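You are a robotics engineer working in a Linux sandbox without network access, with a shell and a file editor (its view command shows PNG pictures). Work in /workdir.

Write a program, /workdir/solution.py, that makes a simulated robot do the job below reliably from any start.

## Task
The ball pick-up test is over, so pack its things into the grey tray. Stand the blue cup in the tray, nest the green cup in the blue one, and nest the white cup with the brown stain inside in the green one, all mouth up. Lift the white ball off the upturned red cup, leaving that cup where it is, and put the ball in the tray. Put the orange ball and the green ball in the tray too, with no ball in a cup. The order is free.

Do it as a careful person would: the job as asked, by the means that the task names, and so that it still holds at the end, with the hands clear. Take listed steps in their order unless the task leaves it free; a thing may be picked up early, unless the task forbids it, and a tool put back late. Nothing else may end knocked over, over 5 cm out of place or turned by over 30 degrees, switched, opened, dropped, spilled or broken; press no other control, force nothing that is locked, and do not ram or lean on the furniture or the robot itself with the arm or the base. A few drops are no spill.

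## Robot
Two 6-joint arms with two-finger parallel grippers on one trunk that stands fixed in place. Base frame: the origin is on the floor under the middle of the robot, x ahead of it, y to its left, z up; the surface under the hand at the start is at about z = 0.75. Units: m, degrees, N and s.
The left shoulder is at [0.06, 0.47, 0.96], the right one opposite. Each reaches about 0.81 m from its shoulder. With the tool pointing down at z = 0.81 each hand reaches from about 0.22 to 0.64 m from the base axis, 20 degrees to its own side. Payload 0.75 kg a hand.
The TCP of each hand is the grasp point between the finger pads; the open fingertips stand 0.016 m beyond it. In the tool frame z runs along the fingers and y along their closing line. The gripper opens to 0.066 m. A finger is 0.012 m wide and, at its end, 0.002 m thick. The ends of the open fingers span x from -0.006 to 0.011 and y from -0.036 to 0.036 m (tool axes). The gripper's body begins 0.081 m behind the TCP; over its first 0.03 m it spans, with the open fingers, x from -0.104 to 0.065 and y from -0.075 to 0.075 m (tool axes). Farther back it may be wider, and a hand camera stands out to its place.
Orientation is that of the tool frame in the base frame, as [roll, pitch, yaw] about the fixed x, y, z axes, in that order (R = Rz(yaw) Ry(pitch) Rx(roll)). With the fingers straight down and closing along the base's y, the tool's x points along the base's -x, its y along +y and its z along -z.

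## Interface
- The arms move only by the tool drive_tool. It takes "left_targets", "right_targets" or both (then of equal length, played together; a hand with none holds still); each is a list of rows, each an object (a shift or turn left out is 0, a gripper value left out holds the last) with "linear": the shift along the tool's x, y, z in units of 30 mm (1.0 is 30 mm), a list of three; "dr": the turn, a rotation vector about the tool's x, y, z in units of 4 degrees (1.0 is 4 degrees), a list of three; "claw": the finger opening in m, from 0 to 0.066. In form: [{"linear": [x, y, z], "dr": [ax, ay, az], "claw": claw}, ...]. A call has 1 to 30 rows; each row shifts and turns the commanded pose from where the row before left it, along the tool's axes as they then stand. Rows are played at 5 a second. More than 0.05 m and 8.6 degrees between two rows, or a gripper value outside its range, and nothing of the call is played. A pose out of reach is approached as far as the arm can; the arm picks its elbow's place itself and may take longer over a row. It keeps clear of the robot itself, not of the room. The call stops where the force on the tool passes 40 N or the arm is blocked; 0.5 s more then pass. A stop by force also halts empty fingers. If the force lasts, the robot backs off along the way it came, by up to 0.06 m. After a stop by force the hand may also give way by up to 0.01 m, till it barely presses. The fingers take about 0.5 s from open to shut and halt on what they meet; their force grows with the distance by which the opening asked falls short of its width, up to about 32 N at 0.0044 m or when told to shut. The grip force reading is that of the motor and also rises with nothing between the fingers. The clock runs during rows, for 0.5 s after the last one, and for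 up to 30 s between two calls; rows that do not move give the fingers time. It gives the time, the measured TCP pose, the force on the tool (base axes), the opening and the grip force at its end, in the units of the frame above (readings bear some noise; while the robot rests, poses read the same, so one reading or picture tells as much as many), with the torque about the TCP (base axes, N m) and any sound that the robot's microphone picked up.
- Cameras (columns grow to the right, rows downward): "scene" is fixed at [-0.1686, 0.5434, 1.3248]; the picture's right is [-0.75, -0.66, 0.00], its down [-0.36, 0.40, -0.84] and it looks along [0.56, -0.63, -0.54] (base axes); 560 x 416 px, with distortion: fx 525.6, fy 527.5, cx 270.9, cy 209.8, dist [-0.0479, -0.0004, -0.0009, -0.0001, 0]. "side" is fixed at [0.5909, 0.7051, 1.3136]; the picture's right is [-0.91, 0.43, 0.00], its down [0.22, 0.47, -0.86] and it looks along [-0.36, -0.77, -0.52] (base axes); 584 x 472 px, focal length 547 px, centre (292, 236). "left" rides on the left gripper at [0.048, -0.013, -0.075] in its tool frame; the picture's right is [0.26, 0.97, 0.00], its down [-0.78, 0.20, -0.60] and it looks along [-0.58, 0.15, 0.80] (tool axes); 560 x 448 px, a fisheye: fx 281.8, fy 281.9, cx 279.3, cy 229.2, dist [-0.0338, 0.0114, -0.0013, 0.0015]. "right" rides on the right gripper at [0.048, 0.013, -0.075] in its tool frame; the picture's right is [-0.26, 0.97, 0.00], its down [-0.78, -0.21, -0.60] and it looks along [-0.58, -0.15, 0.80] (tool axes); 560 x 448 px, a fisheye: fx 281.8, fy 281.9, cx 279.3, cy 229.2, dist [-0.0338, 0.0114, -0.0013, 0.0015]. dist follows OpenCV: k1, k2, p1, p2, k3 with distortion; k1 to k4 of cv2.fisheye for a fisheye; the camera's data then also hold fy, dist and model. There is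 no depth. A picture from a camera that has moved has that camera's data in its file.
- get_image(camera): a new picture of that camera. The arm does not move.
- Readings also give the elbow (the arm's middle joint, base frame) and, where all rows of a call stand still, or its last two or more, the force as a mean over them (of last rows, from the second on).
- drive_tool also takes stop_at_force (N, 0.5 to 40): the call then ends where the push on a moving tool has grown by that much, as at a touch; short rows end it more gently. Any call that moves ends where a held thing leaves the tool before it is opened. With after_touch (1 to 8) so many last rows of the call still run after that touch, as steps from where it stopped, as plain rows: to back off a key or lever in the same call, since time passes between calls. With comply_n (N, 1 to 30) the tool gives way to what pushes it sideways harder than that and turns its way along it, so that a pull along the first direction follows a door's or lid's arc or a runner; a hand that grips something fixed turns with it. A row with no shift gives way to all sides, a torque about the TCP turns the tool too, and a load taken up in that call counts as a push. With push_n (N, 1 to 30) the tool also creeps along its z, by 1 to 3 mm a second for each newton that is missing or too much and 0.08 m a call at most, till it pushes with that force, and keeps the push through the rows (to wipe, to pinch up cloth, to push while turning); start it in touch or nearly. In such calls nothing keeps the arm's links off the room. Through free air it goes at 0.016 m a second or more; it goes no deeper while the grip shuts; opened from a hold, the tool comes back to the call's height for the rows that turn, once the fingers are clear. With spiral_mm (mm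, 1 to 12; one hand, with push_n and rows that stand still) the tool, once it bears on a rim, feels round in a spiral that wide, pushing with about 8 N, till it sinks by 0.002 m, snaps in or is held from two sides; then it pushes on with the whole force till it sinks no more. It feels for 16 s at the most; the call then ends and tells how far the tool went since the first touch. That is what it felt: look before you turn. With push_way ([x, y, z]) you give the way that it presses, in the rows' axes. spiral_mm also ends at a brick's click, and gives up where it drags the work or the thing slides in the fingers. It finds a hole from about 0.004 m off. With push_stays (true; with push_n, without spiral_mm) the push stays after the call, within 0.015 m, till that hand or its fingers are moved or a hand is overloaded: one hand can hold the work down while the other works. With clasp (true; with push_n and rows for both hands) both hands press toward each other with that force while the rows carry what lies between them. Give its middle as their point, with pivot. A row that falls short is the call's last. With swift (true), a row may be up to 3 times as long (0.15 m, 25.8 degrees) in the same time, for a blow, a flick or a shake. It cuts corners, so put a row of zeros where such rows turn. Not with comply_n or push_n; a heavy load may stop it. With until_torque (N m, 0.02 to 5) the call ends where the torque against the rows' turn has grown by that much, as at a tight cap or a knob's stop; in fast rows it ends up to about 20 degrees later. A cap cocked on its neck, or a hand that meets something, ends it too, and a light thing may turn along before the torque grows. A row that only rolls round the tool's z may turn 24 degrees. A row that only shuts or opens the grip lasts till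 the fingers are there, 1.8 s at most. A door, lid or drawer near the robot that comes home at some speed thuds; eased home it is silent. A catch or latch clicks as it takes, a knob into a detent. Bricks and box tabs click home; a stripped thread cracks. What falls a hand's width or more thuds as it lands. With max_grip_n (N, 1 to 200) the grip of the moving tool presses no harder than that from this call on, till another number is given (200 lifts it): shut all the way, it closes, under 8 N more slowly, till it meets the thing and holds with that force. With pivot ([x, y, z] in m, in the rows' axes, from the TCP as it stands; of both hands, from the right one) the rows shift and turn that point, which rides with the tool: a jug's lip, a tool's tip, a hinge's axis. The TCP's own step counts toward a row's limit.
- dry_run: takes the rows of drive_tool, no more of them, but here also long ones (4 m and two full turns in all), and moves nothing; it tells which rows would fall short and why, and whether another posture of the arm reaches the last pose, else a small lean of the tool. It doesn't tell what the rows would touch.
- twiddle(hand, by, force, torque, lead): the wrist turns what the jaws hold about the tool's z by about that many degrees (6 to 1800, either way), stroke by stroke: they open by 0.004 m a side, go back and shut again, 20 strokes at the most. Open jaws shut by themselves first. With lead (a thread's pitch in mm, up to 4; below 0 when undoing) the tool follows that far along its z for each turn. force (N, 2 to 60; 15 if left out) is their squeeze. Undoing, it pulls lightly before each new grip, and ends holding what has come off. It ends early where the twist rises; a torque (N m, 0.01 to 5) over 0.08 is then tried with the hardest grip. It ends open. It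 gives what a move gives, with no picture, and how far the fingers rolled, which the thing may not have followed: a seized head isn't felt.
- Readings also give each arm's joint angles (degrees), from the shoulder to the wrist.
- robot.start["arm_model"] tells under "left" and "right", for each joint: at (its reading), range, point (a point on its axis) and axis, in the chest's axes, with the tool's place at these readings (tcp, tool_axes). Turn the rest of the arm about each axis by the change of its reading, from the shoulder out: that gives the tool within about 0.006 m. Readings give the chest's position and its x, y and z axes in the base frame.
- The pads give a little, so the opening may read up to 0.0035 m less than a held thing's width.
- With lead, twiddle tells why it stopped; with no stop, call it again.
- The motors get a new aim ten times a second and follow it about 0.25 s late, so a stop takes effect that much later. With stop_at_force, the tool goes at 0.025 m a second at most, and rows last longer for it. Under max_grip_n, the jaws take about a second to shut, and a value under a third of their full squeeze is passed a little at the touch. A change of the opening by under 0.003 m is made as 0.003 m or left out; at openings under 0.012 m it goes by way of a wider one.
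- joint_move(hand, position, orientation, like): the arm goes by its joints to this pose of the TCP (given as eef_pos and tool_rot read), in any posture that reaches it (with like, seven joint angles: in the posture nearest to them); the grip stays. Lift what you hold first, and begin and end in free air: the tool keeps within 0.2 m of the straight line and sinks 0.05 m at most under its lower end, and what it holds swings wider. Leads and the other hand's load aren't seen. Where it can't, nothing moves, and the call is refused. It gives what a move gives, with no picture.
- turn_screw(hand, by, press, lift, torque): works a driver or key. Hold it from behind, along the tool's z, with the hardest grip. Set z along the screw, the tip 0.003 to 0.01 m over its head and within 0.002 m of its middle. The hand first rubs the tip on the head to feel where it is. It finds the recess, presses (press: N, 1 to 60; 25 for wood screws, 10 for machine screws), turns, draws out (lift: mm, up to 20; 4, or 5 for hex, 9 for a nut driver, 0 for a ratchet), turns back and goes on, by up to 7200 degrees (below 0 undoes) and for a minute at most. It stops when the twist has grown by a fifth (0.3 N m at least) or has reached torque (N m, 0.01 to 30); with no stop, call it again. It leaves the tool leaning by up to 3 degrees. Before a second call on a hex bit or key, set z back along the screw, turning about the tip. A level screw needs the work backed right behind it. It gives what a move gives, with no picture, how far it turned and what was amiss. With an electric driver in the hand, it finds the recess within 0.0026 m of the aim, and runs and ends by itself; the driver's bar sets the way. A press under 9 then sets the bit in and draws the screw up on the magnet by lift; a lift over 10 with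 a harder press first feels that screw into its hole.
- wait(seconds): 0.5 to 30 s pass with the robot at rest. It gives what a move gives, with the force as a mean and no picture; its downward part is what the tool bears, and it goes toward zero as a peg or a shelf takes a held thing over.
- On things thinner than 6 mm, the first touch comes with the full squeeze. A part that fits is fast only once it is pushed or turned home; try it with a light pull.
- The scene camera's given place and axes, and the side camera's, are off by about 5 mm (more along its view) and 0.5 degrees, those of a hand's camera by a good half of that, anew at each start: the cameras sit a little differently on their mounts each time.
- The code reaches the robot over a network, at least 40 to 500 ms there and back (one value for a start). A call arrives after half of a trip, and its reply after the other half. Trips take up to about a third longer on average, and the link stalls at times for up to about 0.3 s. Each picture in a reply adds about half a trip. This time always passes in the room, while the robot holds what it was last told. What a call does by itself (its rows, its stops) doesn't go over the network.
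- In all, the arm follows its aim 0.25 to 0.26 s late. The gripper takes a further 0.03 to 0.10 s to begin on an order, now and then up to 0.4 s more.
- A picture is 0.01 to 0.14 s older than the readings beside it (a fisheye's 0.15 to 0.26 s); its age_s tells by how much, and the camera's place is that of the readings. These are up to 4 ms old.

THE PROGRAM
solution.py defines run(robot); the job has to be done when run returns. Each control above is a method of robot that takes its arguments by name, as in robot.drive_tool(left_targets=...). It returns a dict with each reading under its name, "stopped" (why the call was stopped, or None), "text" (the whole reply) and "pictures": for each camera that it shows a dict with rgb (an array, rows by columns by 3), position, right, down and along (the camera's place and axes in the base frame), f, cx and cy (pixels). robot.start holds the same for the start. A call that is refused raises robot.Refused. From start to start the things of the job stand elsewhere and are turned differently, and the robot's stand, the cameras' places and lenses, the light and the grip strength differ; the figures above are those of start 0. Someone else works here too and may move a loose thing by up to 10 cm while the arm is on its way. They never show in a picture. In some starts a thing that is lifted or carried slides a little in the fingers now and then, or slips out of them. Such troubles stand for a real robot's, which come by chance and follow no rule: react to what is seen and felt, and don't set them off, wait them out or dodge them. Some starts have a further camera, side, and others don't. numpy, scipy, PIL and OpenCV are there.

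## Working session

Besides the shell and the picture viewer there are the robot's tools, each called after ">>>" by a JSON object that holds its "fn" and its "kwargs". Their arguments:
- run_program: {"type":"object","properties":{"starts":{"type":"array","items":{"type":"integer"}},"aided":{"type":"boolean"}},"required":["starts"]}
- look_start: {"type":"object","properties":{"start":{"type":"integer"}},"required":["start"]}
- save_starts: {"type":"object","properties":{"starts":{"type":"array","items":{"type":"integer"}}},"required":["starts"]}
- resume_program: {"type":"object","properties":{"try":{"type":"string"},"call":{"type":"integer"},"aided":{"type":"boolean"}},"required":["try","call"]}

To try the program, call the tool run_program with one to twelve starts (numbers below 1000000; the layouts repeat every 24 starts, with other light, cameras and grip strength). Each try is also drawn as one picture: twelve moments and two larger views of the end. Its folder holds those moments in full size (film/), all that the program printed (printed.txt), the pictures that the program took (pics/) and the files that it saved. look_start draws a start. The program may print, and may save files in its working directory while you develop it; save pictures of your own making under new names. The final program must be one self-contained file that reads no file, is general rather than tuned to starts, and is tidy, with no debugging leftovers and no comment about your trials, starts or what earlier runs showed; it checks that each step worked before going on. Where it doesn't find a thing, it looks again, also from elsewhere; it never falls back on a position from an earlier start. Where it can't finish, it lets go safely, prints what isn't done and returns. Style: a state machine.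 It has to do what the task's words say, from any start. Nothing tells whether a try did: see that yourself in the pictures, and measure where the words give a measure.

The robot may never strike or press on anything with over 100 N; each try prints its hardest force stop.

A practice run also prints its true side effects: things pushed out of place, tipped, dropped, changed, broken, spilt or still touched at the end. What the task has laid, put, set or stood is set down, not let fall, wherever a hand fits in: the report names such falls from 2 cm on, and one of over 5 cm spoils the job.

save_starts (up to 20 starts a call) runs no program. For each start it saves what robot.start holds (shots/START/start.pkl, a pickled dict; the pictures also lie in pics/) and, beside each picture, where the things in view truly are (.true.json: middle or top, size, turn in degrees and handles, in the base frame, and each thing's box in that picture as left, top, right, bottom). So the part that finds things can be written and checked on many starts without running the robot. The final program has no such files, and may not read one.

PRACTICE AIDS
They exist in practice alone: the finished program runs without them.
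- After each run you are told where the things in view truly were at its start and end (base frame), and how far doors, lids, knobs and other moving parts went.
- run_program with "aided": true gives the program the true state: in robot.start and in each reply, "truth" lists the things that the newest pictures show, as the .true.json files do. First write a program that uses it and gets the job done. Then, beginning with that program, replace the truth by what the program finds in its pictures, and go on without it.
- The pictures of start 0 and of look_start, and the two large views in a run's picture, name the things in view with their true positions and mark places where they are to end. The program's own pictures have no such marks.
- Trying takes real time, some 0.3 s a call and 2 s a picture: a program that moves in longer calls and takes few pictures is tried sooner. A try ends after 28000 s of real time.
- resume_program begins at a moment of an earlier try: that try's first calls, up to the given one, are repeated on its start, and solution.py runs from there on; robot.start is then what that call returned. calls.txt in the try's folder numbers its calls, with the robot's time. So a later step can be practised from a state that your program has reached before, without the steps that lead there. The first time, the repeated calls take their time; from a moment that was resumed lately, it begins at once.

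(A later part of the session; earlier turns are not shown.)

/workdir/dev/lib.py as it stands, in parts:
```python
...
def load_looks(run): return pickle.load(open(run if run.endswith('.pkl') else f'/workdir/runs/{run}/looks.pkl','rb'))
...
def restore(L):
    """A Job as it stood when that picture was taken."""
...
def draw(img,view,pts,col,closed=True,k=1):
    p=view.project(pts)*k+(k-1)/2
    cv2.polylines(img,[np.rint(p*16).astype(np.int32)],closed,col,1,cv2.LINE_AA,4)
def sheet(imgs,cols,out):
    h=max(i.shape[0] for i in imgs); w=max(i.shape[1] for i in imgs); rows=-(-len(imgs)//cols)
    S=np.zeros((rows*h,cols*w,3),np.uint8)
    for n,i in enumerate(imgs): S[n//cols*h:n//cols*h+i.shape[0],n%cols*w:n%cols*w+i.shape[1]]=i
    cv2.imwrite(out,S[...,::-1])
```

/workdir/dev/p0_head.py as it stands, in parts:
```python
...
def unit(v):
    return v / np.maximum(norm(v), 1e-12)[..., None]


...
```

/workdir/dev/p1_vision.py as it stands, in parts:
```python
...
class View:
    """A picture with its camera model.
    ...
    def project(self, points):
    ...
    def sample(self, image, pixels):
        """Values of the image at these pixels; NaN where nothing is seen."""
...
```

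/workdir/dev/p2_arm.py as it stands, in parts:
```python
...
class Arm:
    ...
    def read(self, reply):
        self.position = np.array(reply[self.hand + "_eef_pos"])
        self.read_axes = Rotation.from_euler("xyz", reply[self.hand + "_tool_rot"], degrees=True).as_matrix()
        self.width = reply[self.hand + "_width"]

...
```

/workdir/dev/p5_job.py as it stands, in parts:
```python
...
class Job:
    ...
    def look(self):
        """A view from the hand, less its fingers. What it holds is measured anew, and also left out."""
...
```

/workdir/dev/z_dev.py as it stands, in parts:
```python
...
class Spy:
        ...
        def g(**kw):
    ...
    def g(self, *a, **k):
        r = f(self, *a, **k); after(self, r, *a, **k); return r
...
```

```bash
cd /workdir && cat dev/lib.py dev/see.py dev/t_plan.py dev/ed.py dev/build.sh
```

```text
import glob
exec(''.join(open(f).read() for f in sorted(glob.glob('/workdir/dev/p[0-9]_*.py'))))
import pickle,json,time,sys
np.set_printoptions(precision=2,suppress=True,linewidth=200)
def truth_of(s):
    th={}
    for f in glob.glob(f'/workdir/shots/{s}/pics/*.true.json'):
        for t in json.load(open(f))['things']:
            if 'centre' in t and ('cup' in t['name'] or 'ball' in t['name']): th[(t['name'],tuple(t['centre']))]=t
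    return list(th.values())
def load_looks(run): return pickle.load(open(run if run.endswith('.pkl') else f'/workdir/runs/{run}/looks.pkl','rb'))
class _Robot:
    Refused=RuntimeError
    def __init__(s,pic): s.pic=pic
    def get_image(s,camera): return {'pictures':{camera:s.pic}}
def restore(L):
    """A Job as it stood when that picture was taken."""
    L=copy.deepcopy(L); pic=dict(L['pic']); pic['rgb']=cv2.imdecode(pic['rgb'],1)
    j=Job.__new__(Job); j.robot=_Robot(pic); arms=[]
    for d in L['arms']:
        a=Arm.__new__(Arm); vars(a).update(d); a.robot=j.robot; arms.append(a)
    j.arms=tuple(arms); j.arm=arms[L['camera']=='right']
    def sight(d):
        if d is None: return None
        s=Sighting(None,0,0); vars(s).update(d); return s
    b=Bench(); vars(b).update(L['bench']); b.tray=sight(L['tray']); b.cluttered=np.unpackbits(L['cluttered'])[:b.cluttered.size].reshape(b.cluttered.shape)>0
    j.bench=b; j.name=L['name']; j.goal=L['goal']; j.hold=sight(L['hold']); j.relay=False
    return j,pic
def draw(img,view,pts,col,closed=True,k=1):
    p=view.project(pts)*k+(k-1)/2
    cv2.polylines(img,[np.rint(p*16).astype(np.int32)],closed,col,1,cv2.LINE_AA,4)
def sheet(imgs,cols,out):
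    h=max(i.shape[0] for i in imgs); w=max(i.shape[1] for i in imgs); rows=-(-len(imgs)//cols)
    S=np.zeros((rows*h,cols*w,3),np.uint8)
    for n,i in enumerate(imgs): S[n//cols*h:n//cols*h+i.shape[0],n%cols*w:n%cols*w+i.shape[1]]=i
    cv2.imwrite(out,S[...,::-1])
exec(open('/workdir/dev/lib.py').read())
run=sys.argv[1]; Ls=load_looks(run); imgs=[]
for i in sys.argv[2:]:
    L=Ls[int(i)]; img=cv2.imdecode(L['pic']['rgb'],1)
    cv2.putText(img,f"#{i} {L['camera']} {L['state']} {L['name']}",(5,15),0,.5,(255,255,0),1); imgs.append(img)
sheet(imgs,min(3,len(imgs)),'/workdir/view/see.png')
exec(open('dev/lib.py').read())
class R: pass
starts=[int(a) for a in sys.argv[1:]] or range(24)
for s in starts:
    r=R(); r.start=pickle.load(open(f'shots/{s}/start.pkl','rb'))
    arms=[Arm(r,'left'),Arm(r,'right')]; b=Bench(); t0=time.time()
    for c in ('side','scene'): b.observe(View(r.start['pictures'][c]),BENCH)
    miss=[n for n in CUPS+BALLS if n not in b.at]
    print('start',s,'missing',miss,'tray',None if b.tray is None else np.r_[b.tray.centre[:2],np.degrees(b.tray.yaw)],'%.1fs'%(time.time()-t0))
    if b.tray is None: continue
    todo=[n for n in CUPS+BALLS if n in b.at]
    for _ in range(10):
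        if not todo: break
        n=todo[0]; t0=time.time()
        p=plan_transfer(b,arms,n)
        if p is None: print('   NO PLAN',n); todo.pop(0); continue
        arm,pose,relay=p; other=arms[arm is arms[0]]
        leans=LEANS if n in BALLS else pose[4:5]
        g,c=plan_release(b,arm,other,n,relay,GRIP_POINT,leans); i=np.argmin(c); g=g[i]
        arm.position=pose[:3]; arm.read_axes=tool_axes(pose); arm.width=.045
        w=plan_carry(b,arm,n,GRIP_POINT,g)
        f1=b.gaps(placed(hand_points(OPEN),pose),[n]); f2=b.gaps(placed(hand_points(RELEASE_WIDTH if n in BALLS else OPEN),g),[n]+(b.stack if n in CUPS else []))
        spot=placed(GRIP_POINT[None],g)[0]
        print('   %-11s %-5s %s pick turn %4.0f lean %2.0f gap %3.0f/%3.0f | put turn %4.0f lean %2.0f gap %3.0f/%3.0f cost %.1f at %s z %.3f det %.2f %.1fs'%(n,arm.hand,'RELAY' if relay else '     ',np.degrees(pose[3]-arm.heading(pose)),np.degrees(pose[4]),f1[0].min()*1e3,f1[1].min()*1e3,np.degrees(g[3]-arm.heading(g)),np.degrees(g[4]),f2[0].min()*1e3,f2[1].min()*1e3,c[i],np.round(b.in_tray_frame(spot)[:2]*1000),w[0][2],norm((w[1]-(w[0]+w[2])/2)[:2]),time.time()-t0))
        b.at[n]=spot
        if not relay:
            todo.pop(0)
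            if n in CUPS:
                if b.stack: del b.at[b.stack[-1]]
                b.stack.append(n); b.at[n]=at_height(spot,b.stack_height())
def sub(path,*pairs):
    s=open(path).read()
    for a,b in zip(pairs[::2],pairs[1::2]):
        assert s.count(a)==1,(path,s.count(a),a)
        s=s.replace(a,b)
    open(path,'w').write(s)
def between(path,a,b,new):
    s=open(path).read(); i=s.index(a); j=s.index(b,i) if b else len(s); open(path,'w').write(s[:i]+new+s[j:])
#!/bin/bash
cd /workdir
if [ "$1" = final ]; then cat dev/p[0-9]_*.py > solution.py; else cat dev/p[0-9]_*.py dev/z_dev.py > solution.py; fi
python3 -m py_compile solution.py && wc -l solution.py
```

```bash
cd /workdir && sed -n '100,130p' runs/007_start3/log.txt | cut -c1-170; grep -n "picture" runs/007_start3/log.txt | sed -n '12,18p'
```

```text
  70.6 c43      seen orange ball [512.8 -204.1 766.1] s1.00/1.00 off[-8.2 -7.1 -3.9]
  70.6 c43  CHOOSE green cup left  (0.397 -0.037 0.820 y-56 l15) ['blue cup', 'green cup']
  70.6 c43  APPROACH white cup left  (0.207 0.263 0.797 y-10 l15) 
  74.5 c44    move left (0.157 0.272 0.900 y-10 l15) err [1.6 0.4 0.4] ways --++ w65.9 F13
  75.8 c45    move left (0.157 0.272 0.882 y-10 l15) err [-1.0 1.2 0.1] ways -++- w65.9 F9
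  75.8 c46    picture #12 left
  75.8 c46      seen nothing
  75.8 c46  CHOOSE white cup left  (0.207 0.263 0.797 y-10 l15) ['blue cup', 'green cup']
  75.8 c46  SEARCH white cup left  (0.207 0.263 0.797 y-10 l15) 
  77.6 c47    move left (0.156 0.273 0.900 y-10 l15) err [-0.3 0.8 -2.0] ways ---+ w65.9 F12
  81.0 c48    move left (0.390 0.570 1.030 y17 l0) err [-1.3 1.3 -5.7] ways ++-+ w65.9 F16
  81.0 c49    picture #13 side
  81.0 c49      seen green cup [400.6 -43.6 804.2] s1.00/1.00 tilt0.0 off[-0.4 -9.6 -0.0]
  81.0 c49      seen white cup [203.5 247.4 793.7] s1.00/1.00 tilt0.0 unnamed off[0.5 -10.6 0.5]
  81.0 c49      seen white ball [586.3 59.6 816.0] s1.00/1.00 off[-0.7 -10.4 0.0]
  81.0 c49      seen orange ball [520.7 -207.0 772.0] s1.00/1.00 off[-0.3 -10.0 2.0]
  81.0 c49      seen green ball [414.4 -235.7 772.0] s1.00/1.00 off[0.4 -9.7 2.0]
  81.0 c50    picture #14 scene
  81.0 c50      seen tray [376.5 -77.5 750.0] s0.56/0.56 tilt0.0 off[2.5 8.5 -0.0]
  81.0 c50      seen green cup [404.6 -26.3 804.2] s1.00/1.00 tilt0.0 off[3.6 7.7 -0.0]
  81.0 c50      seen white cup [204.6 263.6 793.7] s1.00/1.00 tilt0.0 unnamed off[1.6 5.6 0.5]
  81.0 c50      seen white ball [589.7 77.5 816.0] s1.00/1.00 off[2.7 7.5 -0.0]
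  81.0 c50      seen orange ball [525.2 -185.0 772.0] s1.00/1.00 off[4.2 12.0 2.0]
  81.0 c50      seen green ball [419.1 -214.2 772.0] s1.00/1.00 off[5.1 11.8 2.0]
  81.0 c50  CHOOSE white cup left  (0.207 0.263 0.797 y-10 l15) ['blue cup', 'green cup']
  81.0 c50  APPROACH white cup left  (0.207 0.263 0.797 y-10 l10) 
  88.1 c51    move left (0.158 0.272 0.900 y-10 l10) err [0.2 1.0 5.6] ways -+-- w65.9 F12
  89.5 c52    move left (0.158 0.272 0.882 y-10 l10) err [1.6 -1.8 2.3] ways +++- w65.9 F8
  89.5 c53    picture #15 left
  89.5 c53      seen nothing
  89.5 c53  CHOOSE white cup left  (0.207 0.263 0.797 y-10 l10) ['blue cup', 'green cup']
96:  70.6 c43    picture #11 left
105:  75.8 c46    picture #12 left
111:  81.0 c49    picture #13 side
117:  81.0 c50    picture #14 scene
128:  89.5 c53    picture #15 left
134:  95.0 c56    picture #16 side
141:  95.0 c57    picture #17 scene
```

```bash
cd /workdir && python3 dev/see.py 007_start3 12 13 14
```

```text
(no output)
```

View /workdir/view/see.png

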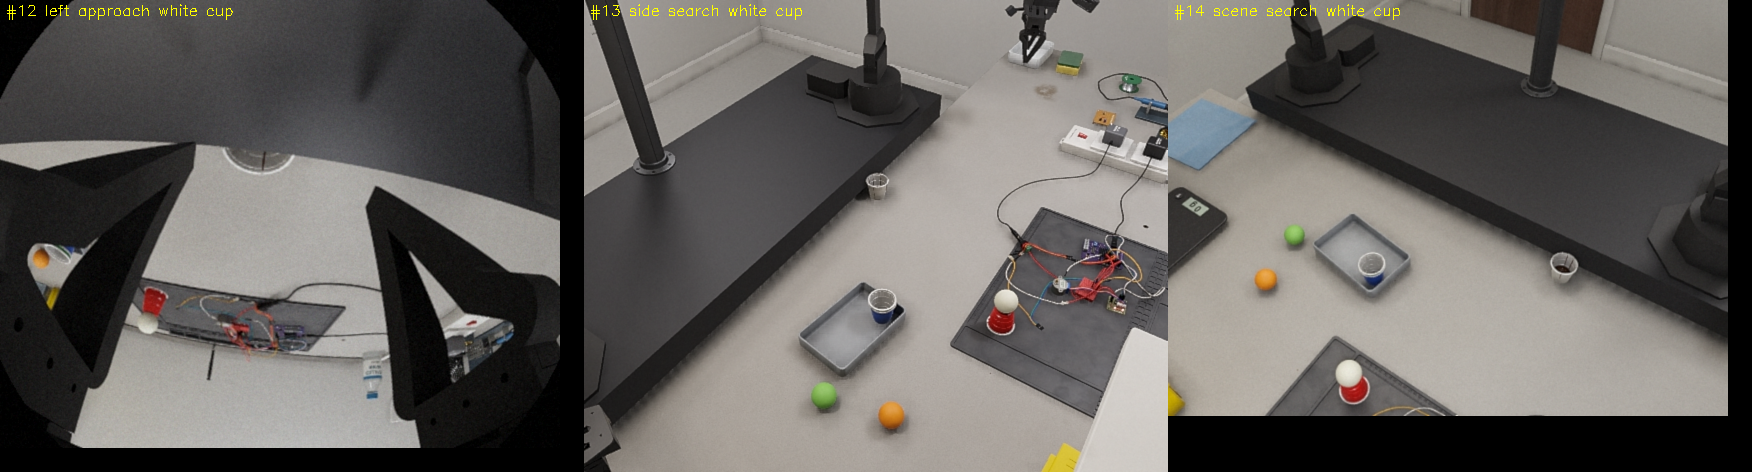

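```bash
cd /workdir && cat > dev/t.py <<'E'
exec(open('/workdir/dev/lib.py').read())
Ls=load_looks('007_start3'); imgs=[]
for i in (12,13,14):
    j,pic=restore(Ls[i]); v=j.arm.look() if i==12 else View(pic); img=cv2.resize(pic['rgb'],None,fx=1.5,fy=1.5)
    ys=np.linspace(-.6,.6,200)
    for x,z,c in ((.165,.81,(255,0,0)),(.17,.82,(0,255,0)),(.17,.83,(0,0,255)),(.17,.75,(255,255,0))):
        draw(img,v,np.c_[ys*0+x,ys,ys*0+z],c,False,1.5)
    imgs.append(img); print(v.origin)
sheet(imgs,2,'view/see.png')
E
python3 dev/t.py
```

```text
[0.09 0.27 0.94]
[ 0.74 -0.59  1.56]
[0.78 0.37 1.56]
```

View /workdir/view/see.png

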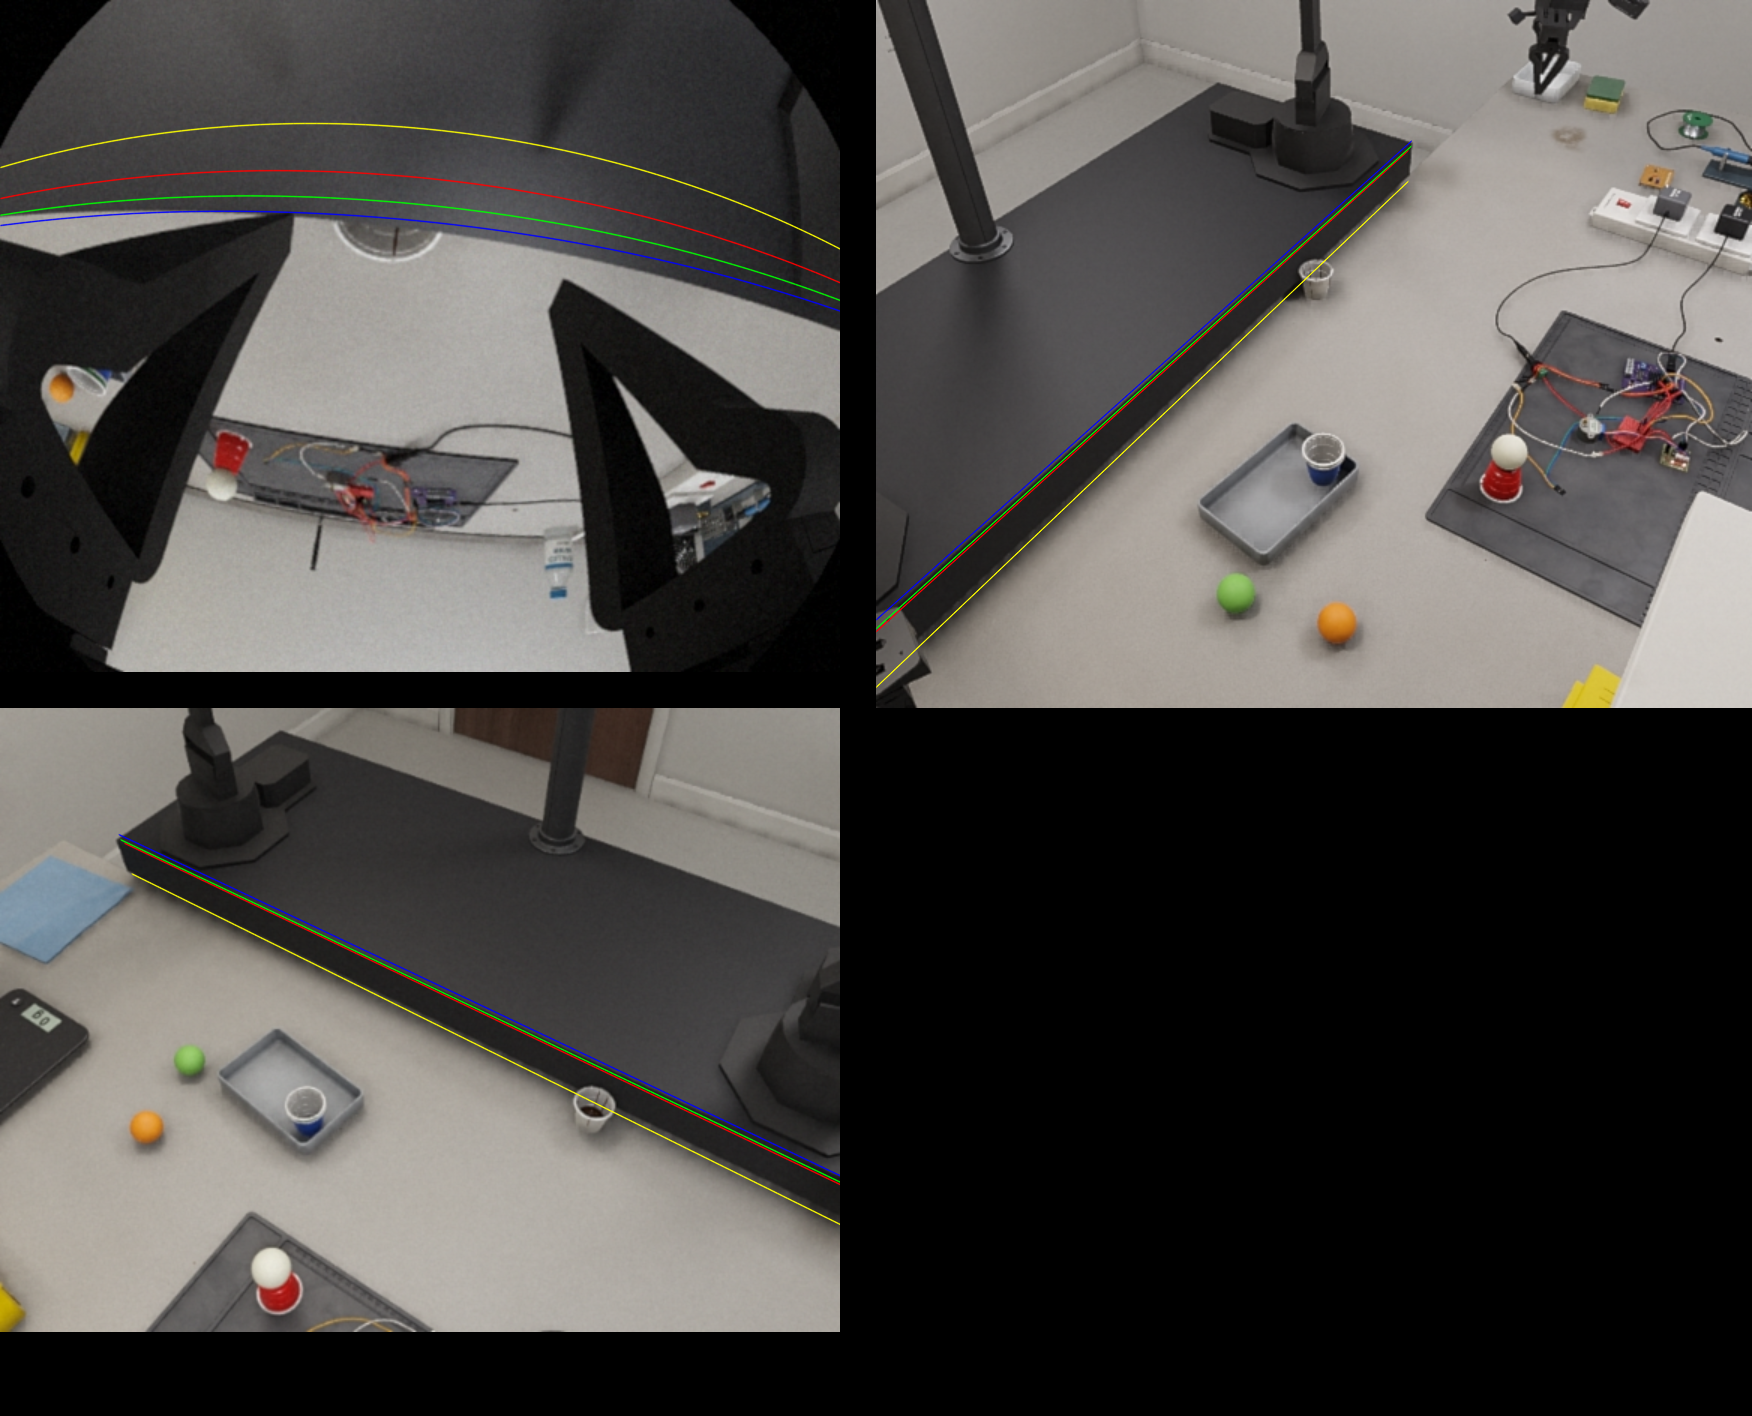

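```bash
cd /workdir && cat > dev/t.py <<'E'
exec(open('/workdir/dev/lib.py').read())
A=[];B=[]
for s in range(40):
    st=pickle.load(open(f'shots/{s}/start.pkl','rb'))
    out=[]
    for c in ('side','scene'):
        if c not in st['pictures']: continue
        v=View(st['pictures'][c]); L=np.ascontiguousarray(v.tone[...,0])
        o=v.origin
        ys=np.linspace(-.35,.35,60)
        d=unit(np.array([.17,0,.82])-o*[1,0,1]); n=np.array([-d[2],0,d[0]]); n*=np.sign(n[0])
        ts=np.arange(-.03,.03,.001)
        P=np.array([.17,0,.82])+ts[:,None,None]*n+ys[None,:,None]*np.array([0,1,0])
        val=v.sample(L,v.project(P)); ok=np.isfinite(val).all(0)
        if ok.sum()<15: continue
        prof=np.median(val[:,ok],1); g=np.gradient(prof)
        if o[0]<.15: k=np.argmax(g)
        else: k=np.argmin(g)
        out.append('%s cam(%.2f,%.2f) t=%.0f g=%.2f'%(c,o[0],o[2],ts[k]*1e3,g[k]))
        if abs(g[k])>.03: A.append(n[[0,2]]); B.append(ts[k])
    print(s,np.round(st['chest position'],3),out)
A=np.array(A);B=np.array(B); w=np.ones(len(B))
for _ in range(10):
    x=np.linalg.solve(A.T*w@A,A.T*w@B); r=B-A@x; w=1/(1+(r/.006)**2)
print(np.array([.17,.82])*1000+x*1000, np.std(r)*1000)
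E
python3 dev/t.py
```

```text
0 [-0.    0.    0.96] ['side cam(0.59,1.31) t=-8 g=-0.15', 'scene cam(-0.17,1.32) t=17 g=0.26']
1 [ 0.   -0.    0.96] ['side cam(-0.23,1.35) t=12 g=0.28', 'scene cam(0.82,1.50) t=-9 g=-0.14']
2 [0.   0.   0.96] ['side cam(-0.39,1.69) t=10 g=0.26', 'scene cam(0.83,1.57) t=-11 g=-0.12']
3 [ 0.   -0.    0.96] ['side cam(0.74,1.56) t=-3 g=-0.16', 'scene cam(0.78,1.56) t=-1 g=-0.10']
4 [0.   0.   0.96] ['side cam(0.83,1.73) t=-3 g=-0.09', 'scene cam(0.81,1.35) t=-5 g=-0.11']
5 [0.   0.   0.96] ['side cam(-0.11,1.60) t=13 g=0.24', 'scene cam(0.75,1.37) t=-9 g=-0.15']
6 [0.   0.   0.96] ['side cam(0.77,1.60) t=-1 g=-0.13', 'scene cam(0.63,1.45) t=-9 g=-0.14']
7 [ 0.   -0.    0.96] ['side cam(-0.26,1.35) t=17 g=0.33', 'scene cam(0.77,1.35) t=-3 g=-0.10']
8 [ 0.   -0.    0.96] ['side cam(0.57,1.47) t=-3 g=-0.06', 'scene cam(0.86,1.47) t=-1 g=-0.09']
9 [-0.   -0.    0.96] ['side cam(0.42,1.38) t=1 g=-0.01', 'scene cam(0.83,1.55) t=-10 g=-0.15']
10 [-0.   -0.    0.96] ['side cam(0.82,1.94) t=8 g=-0.16', 'scene cam(0.80,1.66) t=-5 g=-0.13']
11 [-0.   -0.    0.96] ['side cam(0.76,1.60) t=-1 g=-0.16', 'scene cam(0.64,1.60) t=-9 g=-0.10']
12 [-0.    0.    0.96] ['side cam(0.50,2.00) t=9 g=-0.01', 'scene cam(0.85,1.51) t=-3 g=-0.13']
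13 [-0.    0.    0.96] ['side cam(-0.21,1.40) t=13 g=0.27', 'scene cam(0.77,1.40) t=-5 g=-0.18']
14 [0.   0.   0.96] ['side cam(0.82,1.59) t=-3 g=-0.18', 'scene cam(0.79,1.59) t=-5 g=-0.13']
15 [-0.   -0.    0.96] ['side cam(0.60,1.66) t=-1 g=-0.09', 'scene cam(0.55,1.44) t=-3 g=-0.04']
16 [0.   0.   0.96] ['side cam(0.59,1.68) t=1 g=-0.11', 'scene cam(0.80,1.51) t=2 g=-0.11']
17 [ 0.   -0.    0.96] ['side cam(0.86,2.06) t=2 g=-0.09', 'scene cam(0.93,1.58) t=9 g=-0.11']
18 [0.   0.   0.96] ['side cam(0.92,1.55) t=-8 g=-0.14', 'scene cam(0.38,1.42) t=-1 g=-0.06']
19 [-0.    0.    0.96] ['side cam(0.70,1.38) t=-9 g=-0.14', 'scene cam(0.74,1.54) t=-11 g=-0.08']
20 [-0.    0.    0.96] ['side cam(0.80,1.61) t=-2 g=-0.15', 'scene cam(0.74,1.39) t=-10 g=-0.14']
21 [ 0.   -0.    0.96] ['side cam(0.77,1.56) t=-3 g=-0.19', 'scene cam(0.64,1.40) t=7 g=-0.14']
22 [-0.    0.    0.96] ['side cam(0.75,1.66) t=-5 g=-0.12', 'scene cam(0.74,1.49) t=-7 g=-0.13']
23 [ 0.   -0.    0.96] ['side cam(0.77,1.40) t=-6 g=-0.11', 'scene cam(0.70,1.47) t=-10 g=-0.08']
24 [-0.    0.    0.96] ['side cam(-0.16,1.40) t=10 g=0.29', 'scene cam(0.72,1.53) t=-8 g=-0.11']
25 [0.   0.   0.96] ['side cam(0.78,1.48) t=-9 g=-0.17', 'scene cam(0.60,1.48) t=1 g=-0.13']
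26 [ 0.   -0.    0.96] ['side cam(0.72,1.60) t=-2 g=-0.17', 'scene cam(0.87,1.55) t=-16 g=-0.11']
27 [0.   0.   0.96] ['side cam(0.78,1.53) t=-1 g=-0.14', 'scene cam(0.74,1.59) t=-7 g=-0.12']
28 [-0.   -0.    0.96] ['side cam(0.49,1.35) t=-7 g=-0.10', 'scene cam(0.76,1.62) t=-6 g=-0.10']
29 [ 0.   -0.    0.96] ['side cam(-0.07,1.59) t=7 g=0.19', 'scene cam(0.80,1.59) t=-13 g=-0.16']
30 [ 0.   -0.    0.96] ['side cam(0.70,1.53) t=-5 g=-0.17', 'scene cam(-0.26,1.45) t=5 g=0.23']
31 [0.   0.   0.96] ['side cam(0.83,1.48) t=-8 g=-0.15', 'scene cam(0.83,1.48) t=4 g=-0.12']
32 [0.   0.   0.96] ['side cam(0.77,1.60) t=-3 g=-0.15', 'scene cam(0.33,1.38) t=4 g=-0.02']
33 [-0.   -0.    0.96] ['side cam(0.49,1.45) t=0 g=-0.18', 'scene cam(0.40,1.40) t=-14 g=-0.01']
34 [0.   0.   0.96] ['side cam(0.79,1.65) t=-2 g=-0.12', 'scene cam(0.61,1.50) t=6 g=-0.12']
35 [-0.   -0.    0.96] ['side cam(0.80,2.19) t=1 g=-0.11', 'scene cam(0.85,1.61) t=-6 g=-0.11']
36 [-0.    0.    0.96] ['side cam(0.45,1.63) t=-3 g=-0.14', 'scene cam(0.72,1.63) t=-3 g=-0.07']
37 [-0.    0.    0.96] ['side cam(0.08,1.59) t=9 g=0.08', 'scene cam(0.71,1.59) t=-7 g=-0.12']
38 [-0.   -0.    0.96] ['side cam(0.76,1.60) t=-2 g=-0.14', 'scene cam(0.67,1.60) t=-11 g=-0.10']
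39 [ 0.   -0.    0.96] ['side cam(0.82,1.38) t=-11 g=-0.15', 'scene cam(0.85,1.58) t=-7 g=-0.10']
[175.46 834.52] 4.613292908058661
```

```bash
cd /workdir && for s in 0 1; do echo == $s; awk '/APPROACH white ball/{f=1} /APPROACH (orange|green) ball/{f=0} f' runs/007_start$s/log.txt | cut -c1-150 | grep -v "seen \(green\|orange\|white cup\)" | head -60; done
```

```text
== 0
 110.8 c66  APPROACH white ball left  (0.587 0.066 0.822 y-37 l30) 
 115.0 c67    move left (0.547 0.096 0.907 y-37 l30) err [-2.7 3.0 0.6] ways ++-- w66.0 F22
 115.0 c68    picture #18 left
 115.0 c68      seen white ball [585.6 67.0 817.7] s1.00/1.00 off[-1.4 -3.0 1.7]
 115.0 c68  GRIP white ball left  (0.587 0.066 0.822 y-37 l30) 
 118.2 c69    move left (0.587 0.066 0.877 y-37 l30) err [1.7 -1.2 -1.8] ways -+-+ w66.0 F6
 119.8 c70    move left (0.587 0.066 0.852 y-37 l30) err [-0.7 -0.7 2.8] ways -++- w66.0 F9
 119.8 c71    picture #19 left
 119.8 c71      near white ball [584.7 66.5 817.1] s1.00/1.00 off[-2.3 -3.5 1.1] moved[-1.0 -0.6 -0.6] tool[20.0 0.0 31.7]
 121.7 c72    move left (0.586 0.066 0.821 y-37 l30) err [-0.3 0.3 -1.2] ways -++- w66.0 F7
 121.7 c73    picture #20 left
 121.7 c73      near white ball [584.1 65.9 817.1] s0.98/0.98 off[-2.9 -4.1 1.1] moved[-0.6 -0.5 -0.1] tool[2.1 -0.8 2.2]
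 124.8 c74    shut w35.0 3.3
 126.6 c75    move left (0.585 0.065 0.851 y-37 l30) err [1.1 -3.7 4.6] ways ---+ w34.1 F9
 126.6 c75  CARRY white ball left  (0.585 0.065 0.821 y-37 l30) 
 132.3 c76    move left (0.354 -0.017 0.844 y-14 l5) err [3.7 2.1 -0.0] ways -+-+ w34.1 F7
 132.3 c77    picture #21 left
 132.3 c77      near white ball [360.7 -15.8 842.0] s0.94/0.50 off[0.7 -2.8 -1.0] moved[4.5 -1.4 0.0] tool[-2.5 -0.3 2.6]
 132.3 c77      seen tray [336.2 -30.7 750.2] s1.00/0.35 tilt1.5 off[0.2 -2.7 0.2]
 135.0 c78    move left (0.351 -0.025 0.835 y-14 l0) err [0.8 2.0 -0.3] ways ++-+ w34.1 F33
 135.0 c78  SET_DOWN white ball left  (0.351 -0.025 0.777 y-14 l0) 
 136.8 c79    move left (0.351 -0.025 0.813 y-14 l0) err [-0.7 1.9 -2.2] ways -++- w34.1 F9
 138.1 c80    move left (0.351 -0.025 0.813 y-14 l0) err [-0.6 -0.4 -0.7] ways --+- w34.1 F12
 138.1 c81    picture #22 left
 138.1 c81      near white ball [353.1 -25.8 809.5] s0.88/0.47 off[0.1 -2.8 -0.5] moved[0.2 0.2 0.2] tool[-2.7 -0.0 2.4]
 140.6 c82    move left (0.350 -0.023 0.778 y-14 l0) err [0.5 -2.0 1.7] ways -++- w34.1 F8
 142.0 c83  CHECK white ball left  (0.350 -0.023 0.776 y-14 l0) 
 144.0 c84    move left (0.350 -0.023 0.836 y-14 l0) err [-0.3 -1.0 -1.3] ways ---+ w50.2 F9
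 147.3 c86    move left (0.302 -0.011 0.876 y-14 l0) err [-0.3 3.2 -2.1] ways --+- w66.0 F31
 147.3 c87    picture #23 left
 147.3 c87      seen tray [338.8 -29.1 748.9] s1.00/0.57 tilt0.3 off[2.8 -1.1 -1.1]
 147.3 c87  CHOOSE white ball left  (0.350 -0.023 0.776 y-14 l0) ['blue cup', 'green cup', 'white cup']
 147.3 c87  SEARCH white ball left  (0.350 -0.023 0.776 y-14 l0) 
 149.8 c88    move left (0.301 -0.008 0.900 y-14 l-0) err [-0.2 -1.1 -4.2] ways +--+ w66.0 F8
 154.7 c89    move left (0.390 0.570 1.030 y17 l0) err [-2.8 -1.6 7.0] ways ++-+ w66.0 F16
 154.7 c90    picture #24 side
 154.7 c90      seen tray [331.9 -41.1 750.0] s0.80/0.66 tilt0.0 off[-4.1 -13.1 -0.0]
 154.7 c91    picture #25 scene
 162.7 c92    move left (0.298 0.113 0.965 y-56 l0) err [0.6 0.9 -1.9] ways -+-+ w66.0 F19
 162.7 c93    picture #26 left
 162.7 c93      seen tray [339.8 -31.2 746.2] s1.00/0.65 tilt1.7 off[3.8 -3.2 -3.8]
 162.7 c93      seen white ball [356.3 -27.1 769.2] s1.00/0.77 off[3.3 -4.1 -4.8]
 162.7 c93  CHOOSE white ball left  (0.350 -0.023 0.776 y-14 l0) ['blue cup', 'green cup', 'white cup']
 169.4 c94    move left (0.390 0.570 1.030 y17 l0) err [0.5 0.1 -1.7] ways ++-+ w66.0 F17
== 1
 121.1 c66  APPROACH white ball right  (0.542 -0.010 0.823 y44 l30) 
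 125.0 c67    move right (0.506 -0.045 0.908 y44 l30) err [-2.8 -0.8 -3.5] ways -+-- w65.7 F21
 125.0 c68    picture #18 right
 125.0 c68      seen white ball [537.2 23.4 823.4] s1.00/1.00 off[0.2 3.4 7.4]
 127.7 c69    move right (0.503 -0.012 0.913 y46 l35) err [-0.4 -0.8 -0.5] ways ++-- w65.7 F21
 127.7 c70    picture #19 right
 127.7 c70      seen white ball [536.0 23.9 823.8] s1.00/1.00 off[-1.0 3.9 7.8]
 127.7 c70  GRIP white ball right  (0.537 0.024 0.828 y46 l35) 
 130.5 c71    move right (0.537 0.024 0.883 y46 l35) err [0.7 1.2 0.2] ways ++-+ w65.7 F31
 132.3 c72    move right (0.537 0.024 0.858 y46 l35) err [0.5 1.1 0.9] ways +++- w65.7 F6
 132.3 c73    picture #20 right
 132.3 c73      near white ball [535.0 23.8 821.6] s1.00/1.00 off[-2.0 3.8 5.6] moved[-1.0 -0.1 -2.2] tool[23.4 0.2 29.1]
 134.3 c74    move right (0.536 0.024 0.826 y46 l35) err [0.8 0.4 0.5] ways +++- w65.7 F9
 134.3 c75    picture #21 right
 134.3 c75      near white ball [534.6 24.4 822.7] s0.97/0.97 off[-2.4 4.4 6.7] moved[-0.4 0.6 1.1] tool[3.2 1.0 2.1]
 137.8 c76    shut w34.6 3.7
 139.7 c77    move right (0.535 0.025 0.857 y46 l35) err [3.2 2.4 8.8] ways +--+ w34.0 F10
 139.7 c77  CARRY white ball right  (0.535 0.025 0.827 y46 l35) 
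 146.3 c78    move right (0.306 -0.055 0.854 y149 l0) err [0.5 -0.7 -1.1] ways +-+- w34.0 F21
 146.3 c79    picture #22 right
 146.3 c79      near none
 146.3 c79      seen tray [287.7 -64.2 751.2] s1.00/0.40 tilt0.4 off[-5.3 6.8 1.2]
 146.3 c79  SET_DOWN white ball right  (0.304 -0.057 0.776 y149 l5) 
 149.4 c80    move right (0.304 -0.057 0.812 y149 l5) err [-0.1 -1.6 0.9] ways -++- w34.0 F8
 149.4 c81    picture #23 right
 149.4 c81      near white ball [299.4 -57.1 813.4] s0.90/0.47 off[-6.6 6.9 1.4] moved[-7.0 2.6 2.5] tool[-4.3 1.3 0.2]
 151.1 c82    move right (0.311 -0.059 0.810 y149 l5) err [-0.3 0.9 -0.7] ways -+-- w34.0 F19
 151.1 c83    picture #24 right
 151.1 c83      near white ball [307.3 -58.8 811.6] s0.67/0.33 off[-5.7 5.2 3.6] moved[0.6 -1.6 2.2] tool[-3.2 2.4 -2.1]
 154.2 c84    move right (0.310 -0.057 0.773 y149 l5) err [-0.0 -1.2 1.5] ways +++- w34.0 F7
 155.4 c85  CHECK white ball right  (0.310 -0.057 0.772 y149 l5) 
 157.5 c86    move right (0.310 -0.057 0.832 y149 l5) err [-0.7 1.8 -0.6] ways +--+ w50.0 F9
 160.7 c88    move right (0.353 -0.083 0.872 y149 l5) err [0.5 -1.9 -1.5] ways ---+ w65.9 F10
 160.7 c89    picture #25 right
 160.7 c89      seen tray [288.5 -64.0 748.5] s0.98/0.57 tilt3.3 off[-4.5 7.0 -1.5]
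 160.7 c89  CHOOSE white ball right  (0.310 -0.057 0.772 y149 l5) ['blue cup', 'green cup', 'white cup']
 160.7 c89  SEARCH white ball right  (0.310 -0.057 0.772 y149 l5) 
 163.0 c90    move right (0.353 -0.085 0.900 y149 l5) err [1.5 -0.4 0.9] ways ---+ w65.9 F10
 172.2 c92    move right (0.390 -0.570 1.030 y-17 l0) err [-1.8 1.4 -6.4] ways -+-+ w65.9 F16
 172.2 c93    picture #26 side
 172.2 c94    picture #27 scene
 172.2 c94      seen tray [280.0 -70.5 750.0] s0.69/0.54 tilt0.0 off[-13.0 0.5 -0.0]
 180.3 c95    move left (0.298 0.113 0.965 y-56 l0) err [-0.2 0.1 1.3] ways -+-+ w65.9 F19
 180.3 c96    picture #28 left
 180.3 c96      seen tray [278.3 -84.0 748.6] s1.00/0.28 tilt0.8 off[-14.7 -13.0 -1.4]
 184.9 c97    move left (0.285 0.340 0.965 y-30 l0) err [0.9 -1.2 -0.3] ways +-++ w65.9 F13
 184.9 c98    picture #29 left
 184.9 c98      seen nothing
 189.7 c99    move left (0.446 0.222 0.965 y-33 l0) err [-1.5 0.4 -0.1] ways -+-+ w65.9 F20
 189.7 c100   picture #30 left
 189.7 c100     seen nothing
 193.7 c101   move left (0.460 0.425 0.965 y-6 l0) err [1.3 2.0 -0.0] ways +-+- w65.9 F18
 193.7 c102   picture #31 left
 193.7 c102     seen nothing
 198.8 c103   move left (0.227 0.233 0.965 y-55 l0) err [0.9 -0.7 0.1] ways -+-- w65.9 F3
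 198.8 c104   picture #32 left
 198.8 c104     seen tray [267.0 -91.9 750.6] s1.00/0.17 tilt0.7 off[-26.0 -20.9 0.6]
 205.2 c105   move left (0.390 0.570 1.030 y17 l0) err [-1.5 -1.2 -2.6] ways ++-+ w65.9 F16
 210.1 c106   move right (0.298 -0.113 0.965 y56 l0) err [-0.6 -1.4 6.0] ways ++-+ w65.9 F19
 210.1 c107   picture #33 right
```

```bash
cd /workdir && awk '/APPROACH white ball/{f=1} f' runs/007_start2/log.txt | cut -c1-150 | grep -v "seen \(green\|orange\|white cup\)" | grep -v " move " | head -70
```

```text
 137.3 c70  APPROACH white ball left  (0.589 0.092 0.822 y-36 l30) 
 141.3 c72    picture #19 left
 141.3 c72      seen tray [465.1 58.7 751.5] s1.00/0.34 tilt1.5 off[6.1 6.7 1.5]
 141.3 c72      seen white ball [592.1 84.9 815.5] s1.00/1.00 off[5.1 14.9 -0.5]
 141.3 c72  GRIP white ball left  (0.593 0.084 0.820 y-36 l30) 
 146.7 c75    picture #20 left
 146.7 c75      near white ball [592.1 81.8 815.8] s1.00/1.00 off[5.1 11.8 -0.2] moved[0.1 -3.2 0.3] tool[16.2 -0.4 30.1]
 149.1 c77    picture #21 left
 149.1 c77      near white ball [593.3 82.2 815.7] s0.97/0.97 off[6.3 12.2 -0.3] moved[1.1 0.4 -0.0] tool[1.5 -0.2 5.1]
 153.6 c78    shut w35.6 3.6
 155.7 c79  CARRY white ball left  (0.594 0.082 0.820 y-36 l30) 
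 159.4 c81    picture #22 left
 159.4 c81      near white ball [487.8 82.4 847.0] s0.86/0.50 off[2.8 9.4 2.0] moved[2.0 -1.5 2.0] tool[-1.2 -0.4 3.4]
 159.4 c81      seen tray [461.1 59.5 751.3] s0.96/0.34 tilt0.3 off[2.1 7.5 1.3]
 163.0 c82  SET_DOWN white ball left  (0.476 0.078 0.777 y-28 l5) 
 164.8 c84    picture #23 left
 164.8 c84      near white ball [476.8 77.0 810.2] s0.91/0.50 off[2.8 9.0 3.2] moved[0.6 0.7 0.2] tool[-1.5 0.5 3.2]
 169.4 c86  CHECK white ball left  (0.476 0.079 0.777 y-28 l5) 
 175.8 c90    picture #24 left
 175.8 c90      seen white ball [478.8 84.6 774.9] s0.98/0.72 off[2.8 13.6 0.9]
 175.8 c90    tilt [ 6.5 -2.6  0. ]
 175.8 c90      seen white ball [481.7 84.5 776.5] s0.98/0.72 off[5.7 13.5 2.5]
 175.8 c90  CHOOSE white ball left  (0.476 0.079 0.777 y-28 l5) ['blue cup', 'green cup', 'white cup']
 184.3 c92  APPROACH orange ball right  (0.415 -0.119 0.775 y45 l0) 
 191.4 c95    picture #25 right
 191.4 c95  GRIP orange ball right  (0.419 -0.116 0.772 y45 l0) 
 197.0 c98    picture #26 right
 197.0 c98      near orange ball [419.3 -121.6 768.4] s1.00/1.00 off[-0.7 1.4 -1.6] moved[1.9 -3.4 -0.1] tool[2.4 -2.9 34.0]
 199.4 c100   picture #27 right
 199.4 c100     near orange ball [419.7 -122.7 768.9] s1.00/1.00 off[-0.3 0.3 -1.1] moved[0.4 -1.2 0.5] tool[4.0 -2.0 2.0]
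 204.0 c101   shut w32.7 4.3
 206.3 c102 CARRY orange ball right  (0.422 -0.121 0.772 y45 l0) 
 210.7 c104   picture #28 right
 210.7 c104     near orange ball [476.4 13.3 837.8] s0.84/0.43 off[1.4 1.3 0.8] moved[0.3 2.0 3.7] tool[0.7 0.1 -0.5]
 210.7 c104     seen tray [460.8 55.7 751.0] s0.77/0.30 tilt1.9 off[1.8 3.7 1.0]
 214.1 c105 SET_DOWN orange ball right  (0.463 0.008 0.774 y80 l20) 
 217.5 c108   picture #29 right
 217.5 c108     near orange ball [462.3 7.3 811.5] s0.90/0.47 off[1.3 1.3 0.5] moved[0.3 -0.1 -0.0] tool[0.7 -0.2 -0.5]
 217.5 c108 CARRY orange ball right  (0.463 0.008 0.774 y80 l20) 
 220.7 c110   picture #30 right
 220.7 c110     near orange ball [463.0 7.3 834.2] s0.81/0.42 off[2.0 1.3 1.2] moved[0.1 -0.4 0.4] tool[0.9 -0.4 -1.0]
 220.7 c110     seen nothing
 224.5 c112   picture #31 right
 224.5 c112     near orange ball [459.1 -23.6 913.0] s0.87/0.43 off[0.1 2.4 1.0] moved[-0.6 -0.2 0.0] tool[1.2 0.1 -1.1]
 224.5 c112     seen tray [458.3 59.0 751.8] s0.91/0.49 tilt0.6 off[-0.7 7.0 1.8]
 229.7 c113 SET_DOWN orange ball right  (0.460 0.012 0.773 y80 l20) 
 231.8 c115   picture #32 right
 231.8 c115     near orange ball [460.9 9.7 809.4] s0.90/0.45 off[1.9 1.7 0.4] moved[0.6 0.3 -0.6] tool[1.0 -0.4 -0.5]
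 236.4 c117 CHECK orange ball right  (0.460 0.011 0.774 y80 l20) 
 242.7 c121   picture #33 right
 242.7 c121     seen white ball [476.9 75.3 778.3] s0.88/0.88 off[-1.1 4.3 4.3]
 242.7 c121   tilt [-0.4  1.4  0. ]
 242.7 c121     seen white ball [480.3 91.5 762.7] s0.88/0.88 off[2.3 20.5 -11.3]
 242.7 c121 CHOOSE orange ball right  (0.460 0.011 0.774 y80 l20) ['blue cup', 'green cup', 'white cup']
 242.7 c121 APPROACH green ball right  (0.389 -0.230 0.769 y36 l0) 
 252.3 c125   picture #34 right
 257.4 c127   picture #35 right
 257.4 c127 GRIP green ball right  (0.383 -0.229 0.772 y81 l0) 
 262.4 c130   picture #36 right
 262.4 c130     near green ball [384.8 -233.6 769.4] s1.00/1.00 off[-1.2 1.4 -0.6] moved[2.1 -1.7 0.1] tool[5.4 -2.4 33.3]
 265.2 c132   picture #37 right
 265.2 c132     near green ball [385.5 -234.2 769.8] s1.00/1.00 off[-0.5 0.8 -0.2] moved[0.7 -0.7 0.4] tool[2.8 -1.5 2.3]
 269.7 c133   shut w34.7 4.0
 272.0 c134 CARRY green ball right  (0.386 -0.231 0.773 y81 l0) 
 278.2 c136   picture #38 right
 278.2 c136     near green ball [458.8 51.5 833.3] s0.74/0.43 off[2.8 1.5 2.3] moved[0.5 2.1 -0.3] tool[1.1 -0.3 3.7]
 282.2 c138   picture #39 right
 282.2 c138     near green ball [455.7 21.5 912.9] s0.83/0.48 off[1.7 2.5 1.9] moved[0.1 0.0 -0.3] tool[1.3 -0.3 4.0]
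 282.2 c138     seen white ball [480.4 73.7 774.7] s0.95/0.95 off[2.4 2.7 0.7]
 282.2 c138 CARRY green ball right  (0.440 0.050 0.778 y69 l20) 
```

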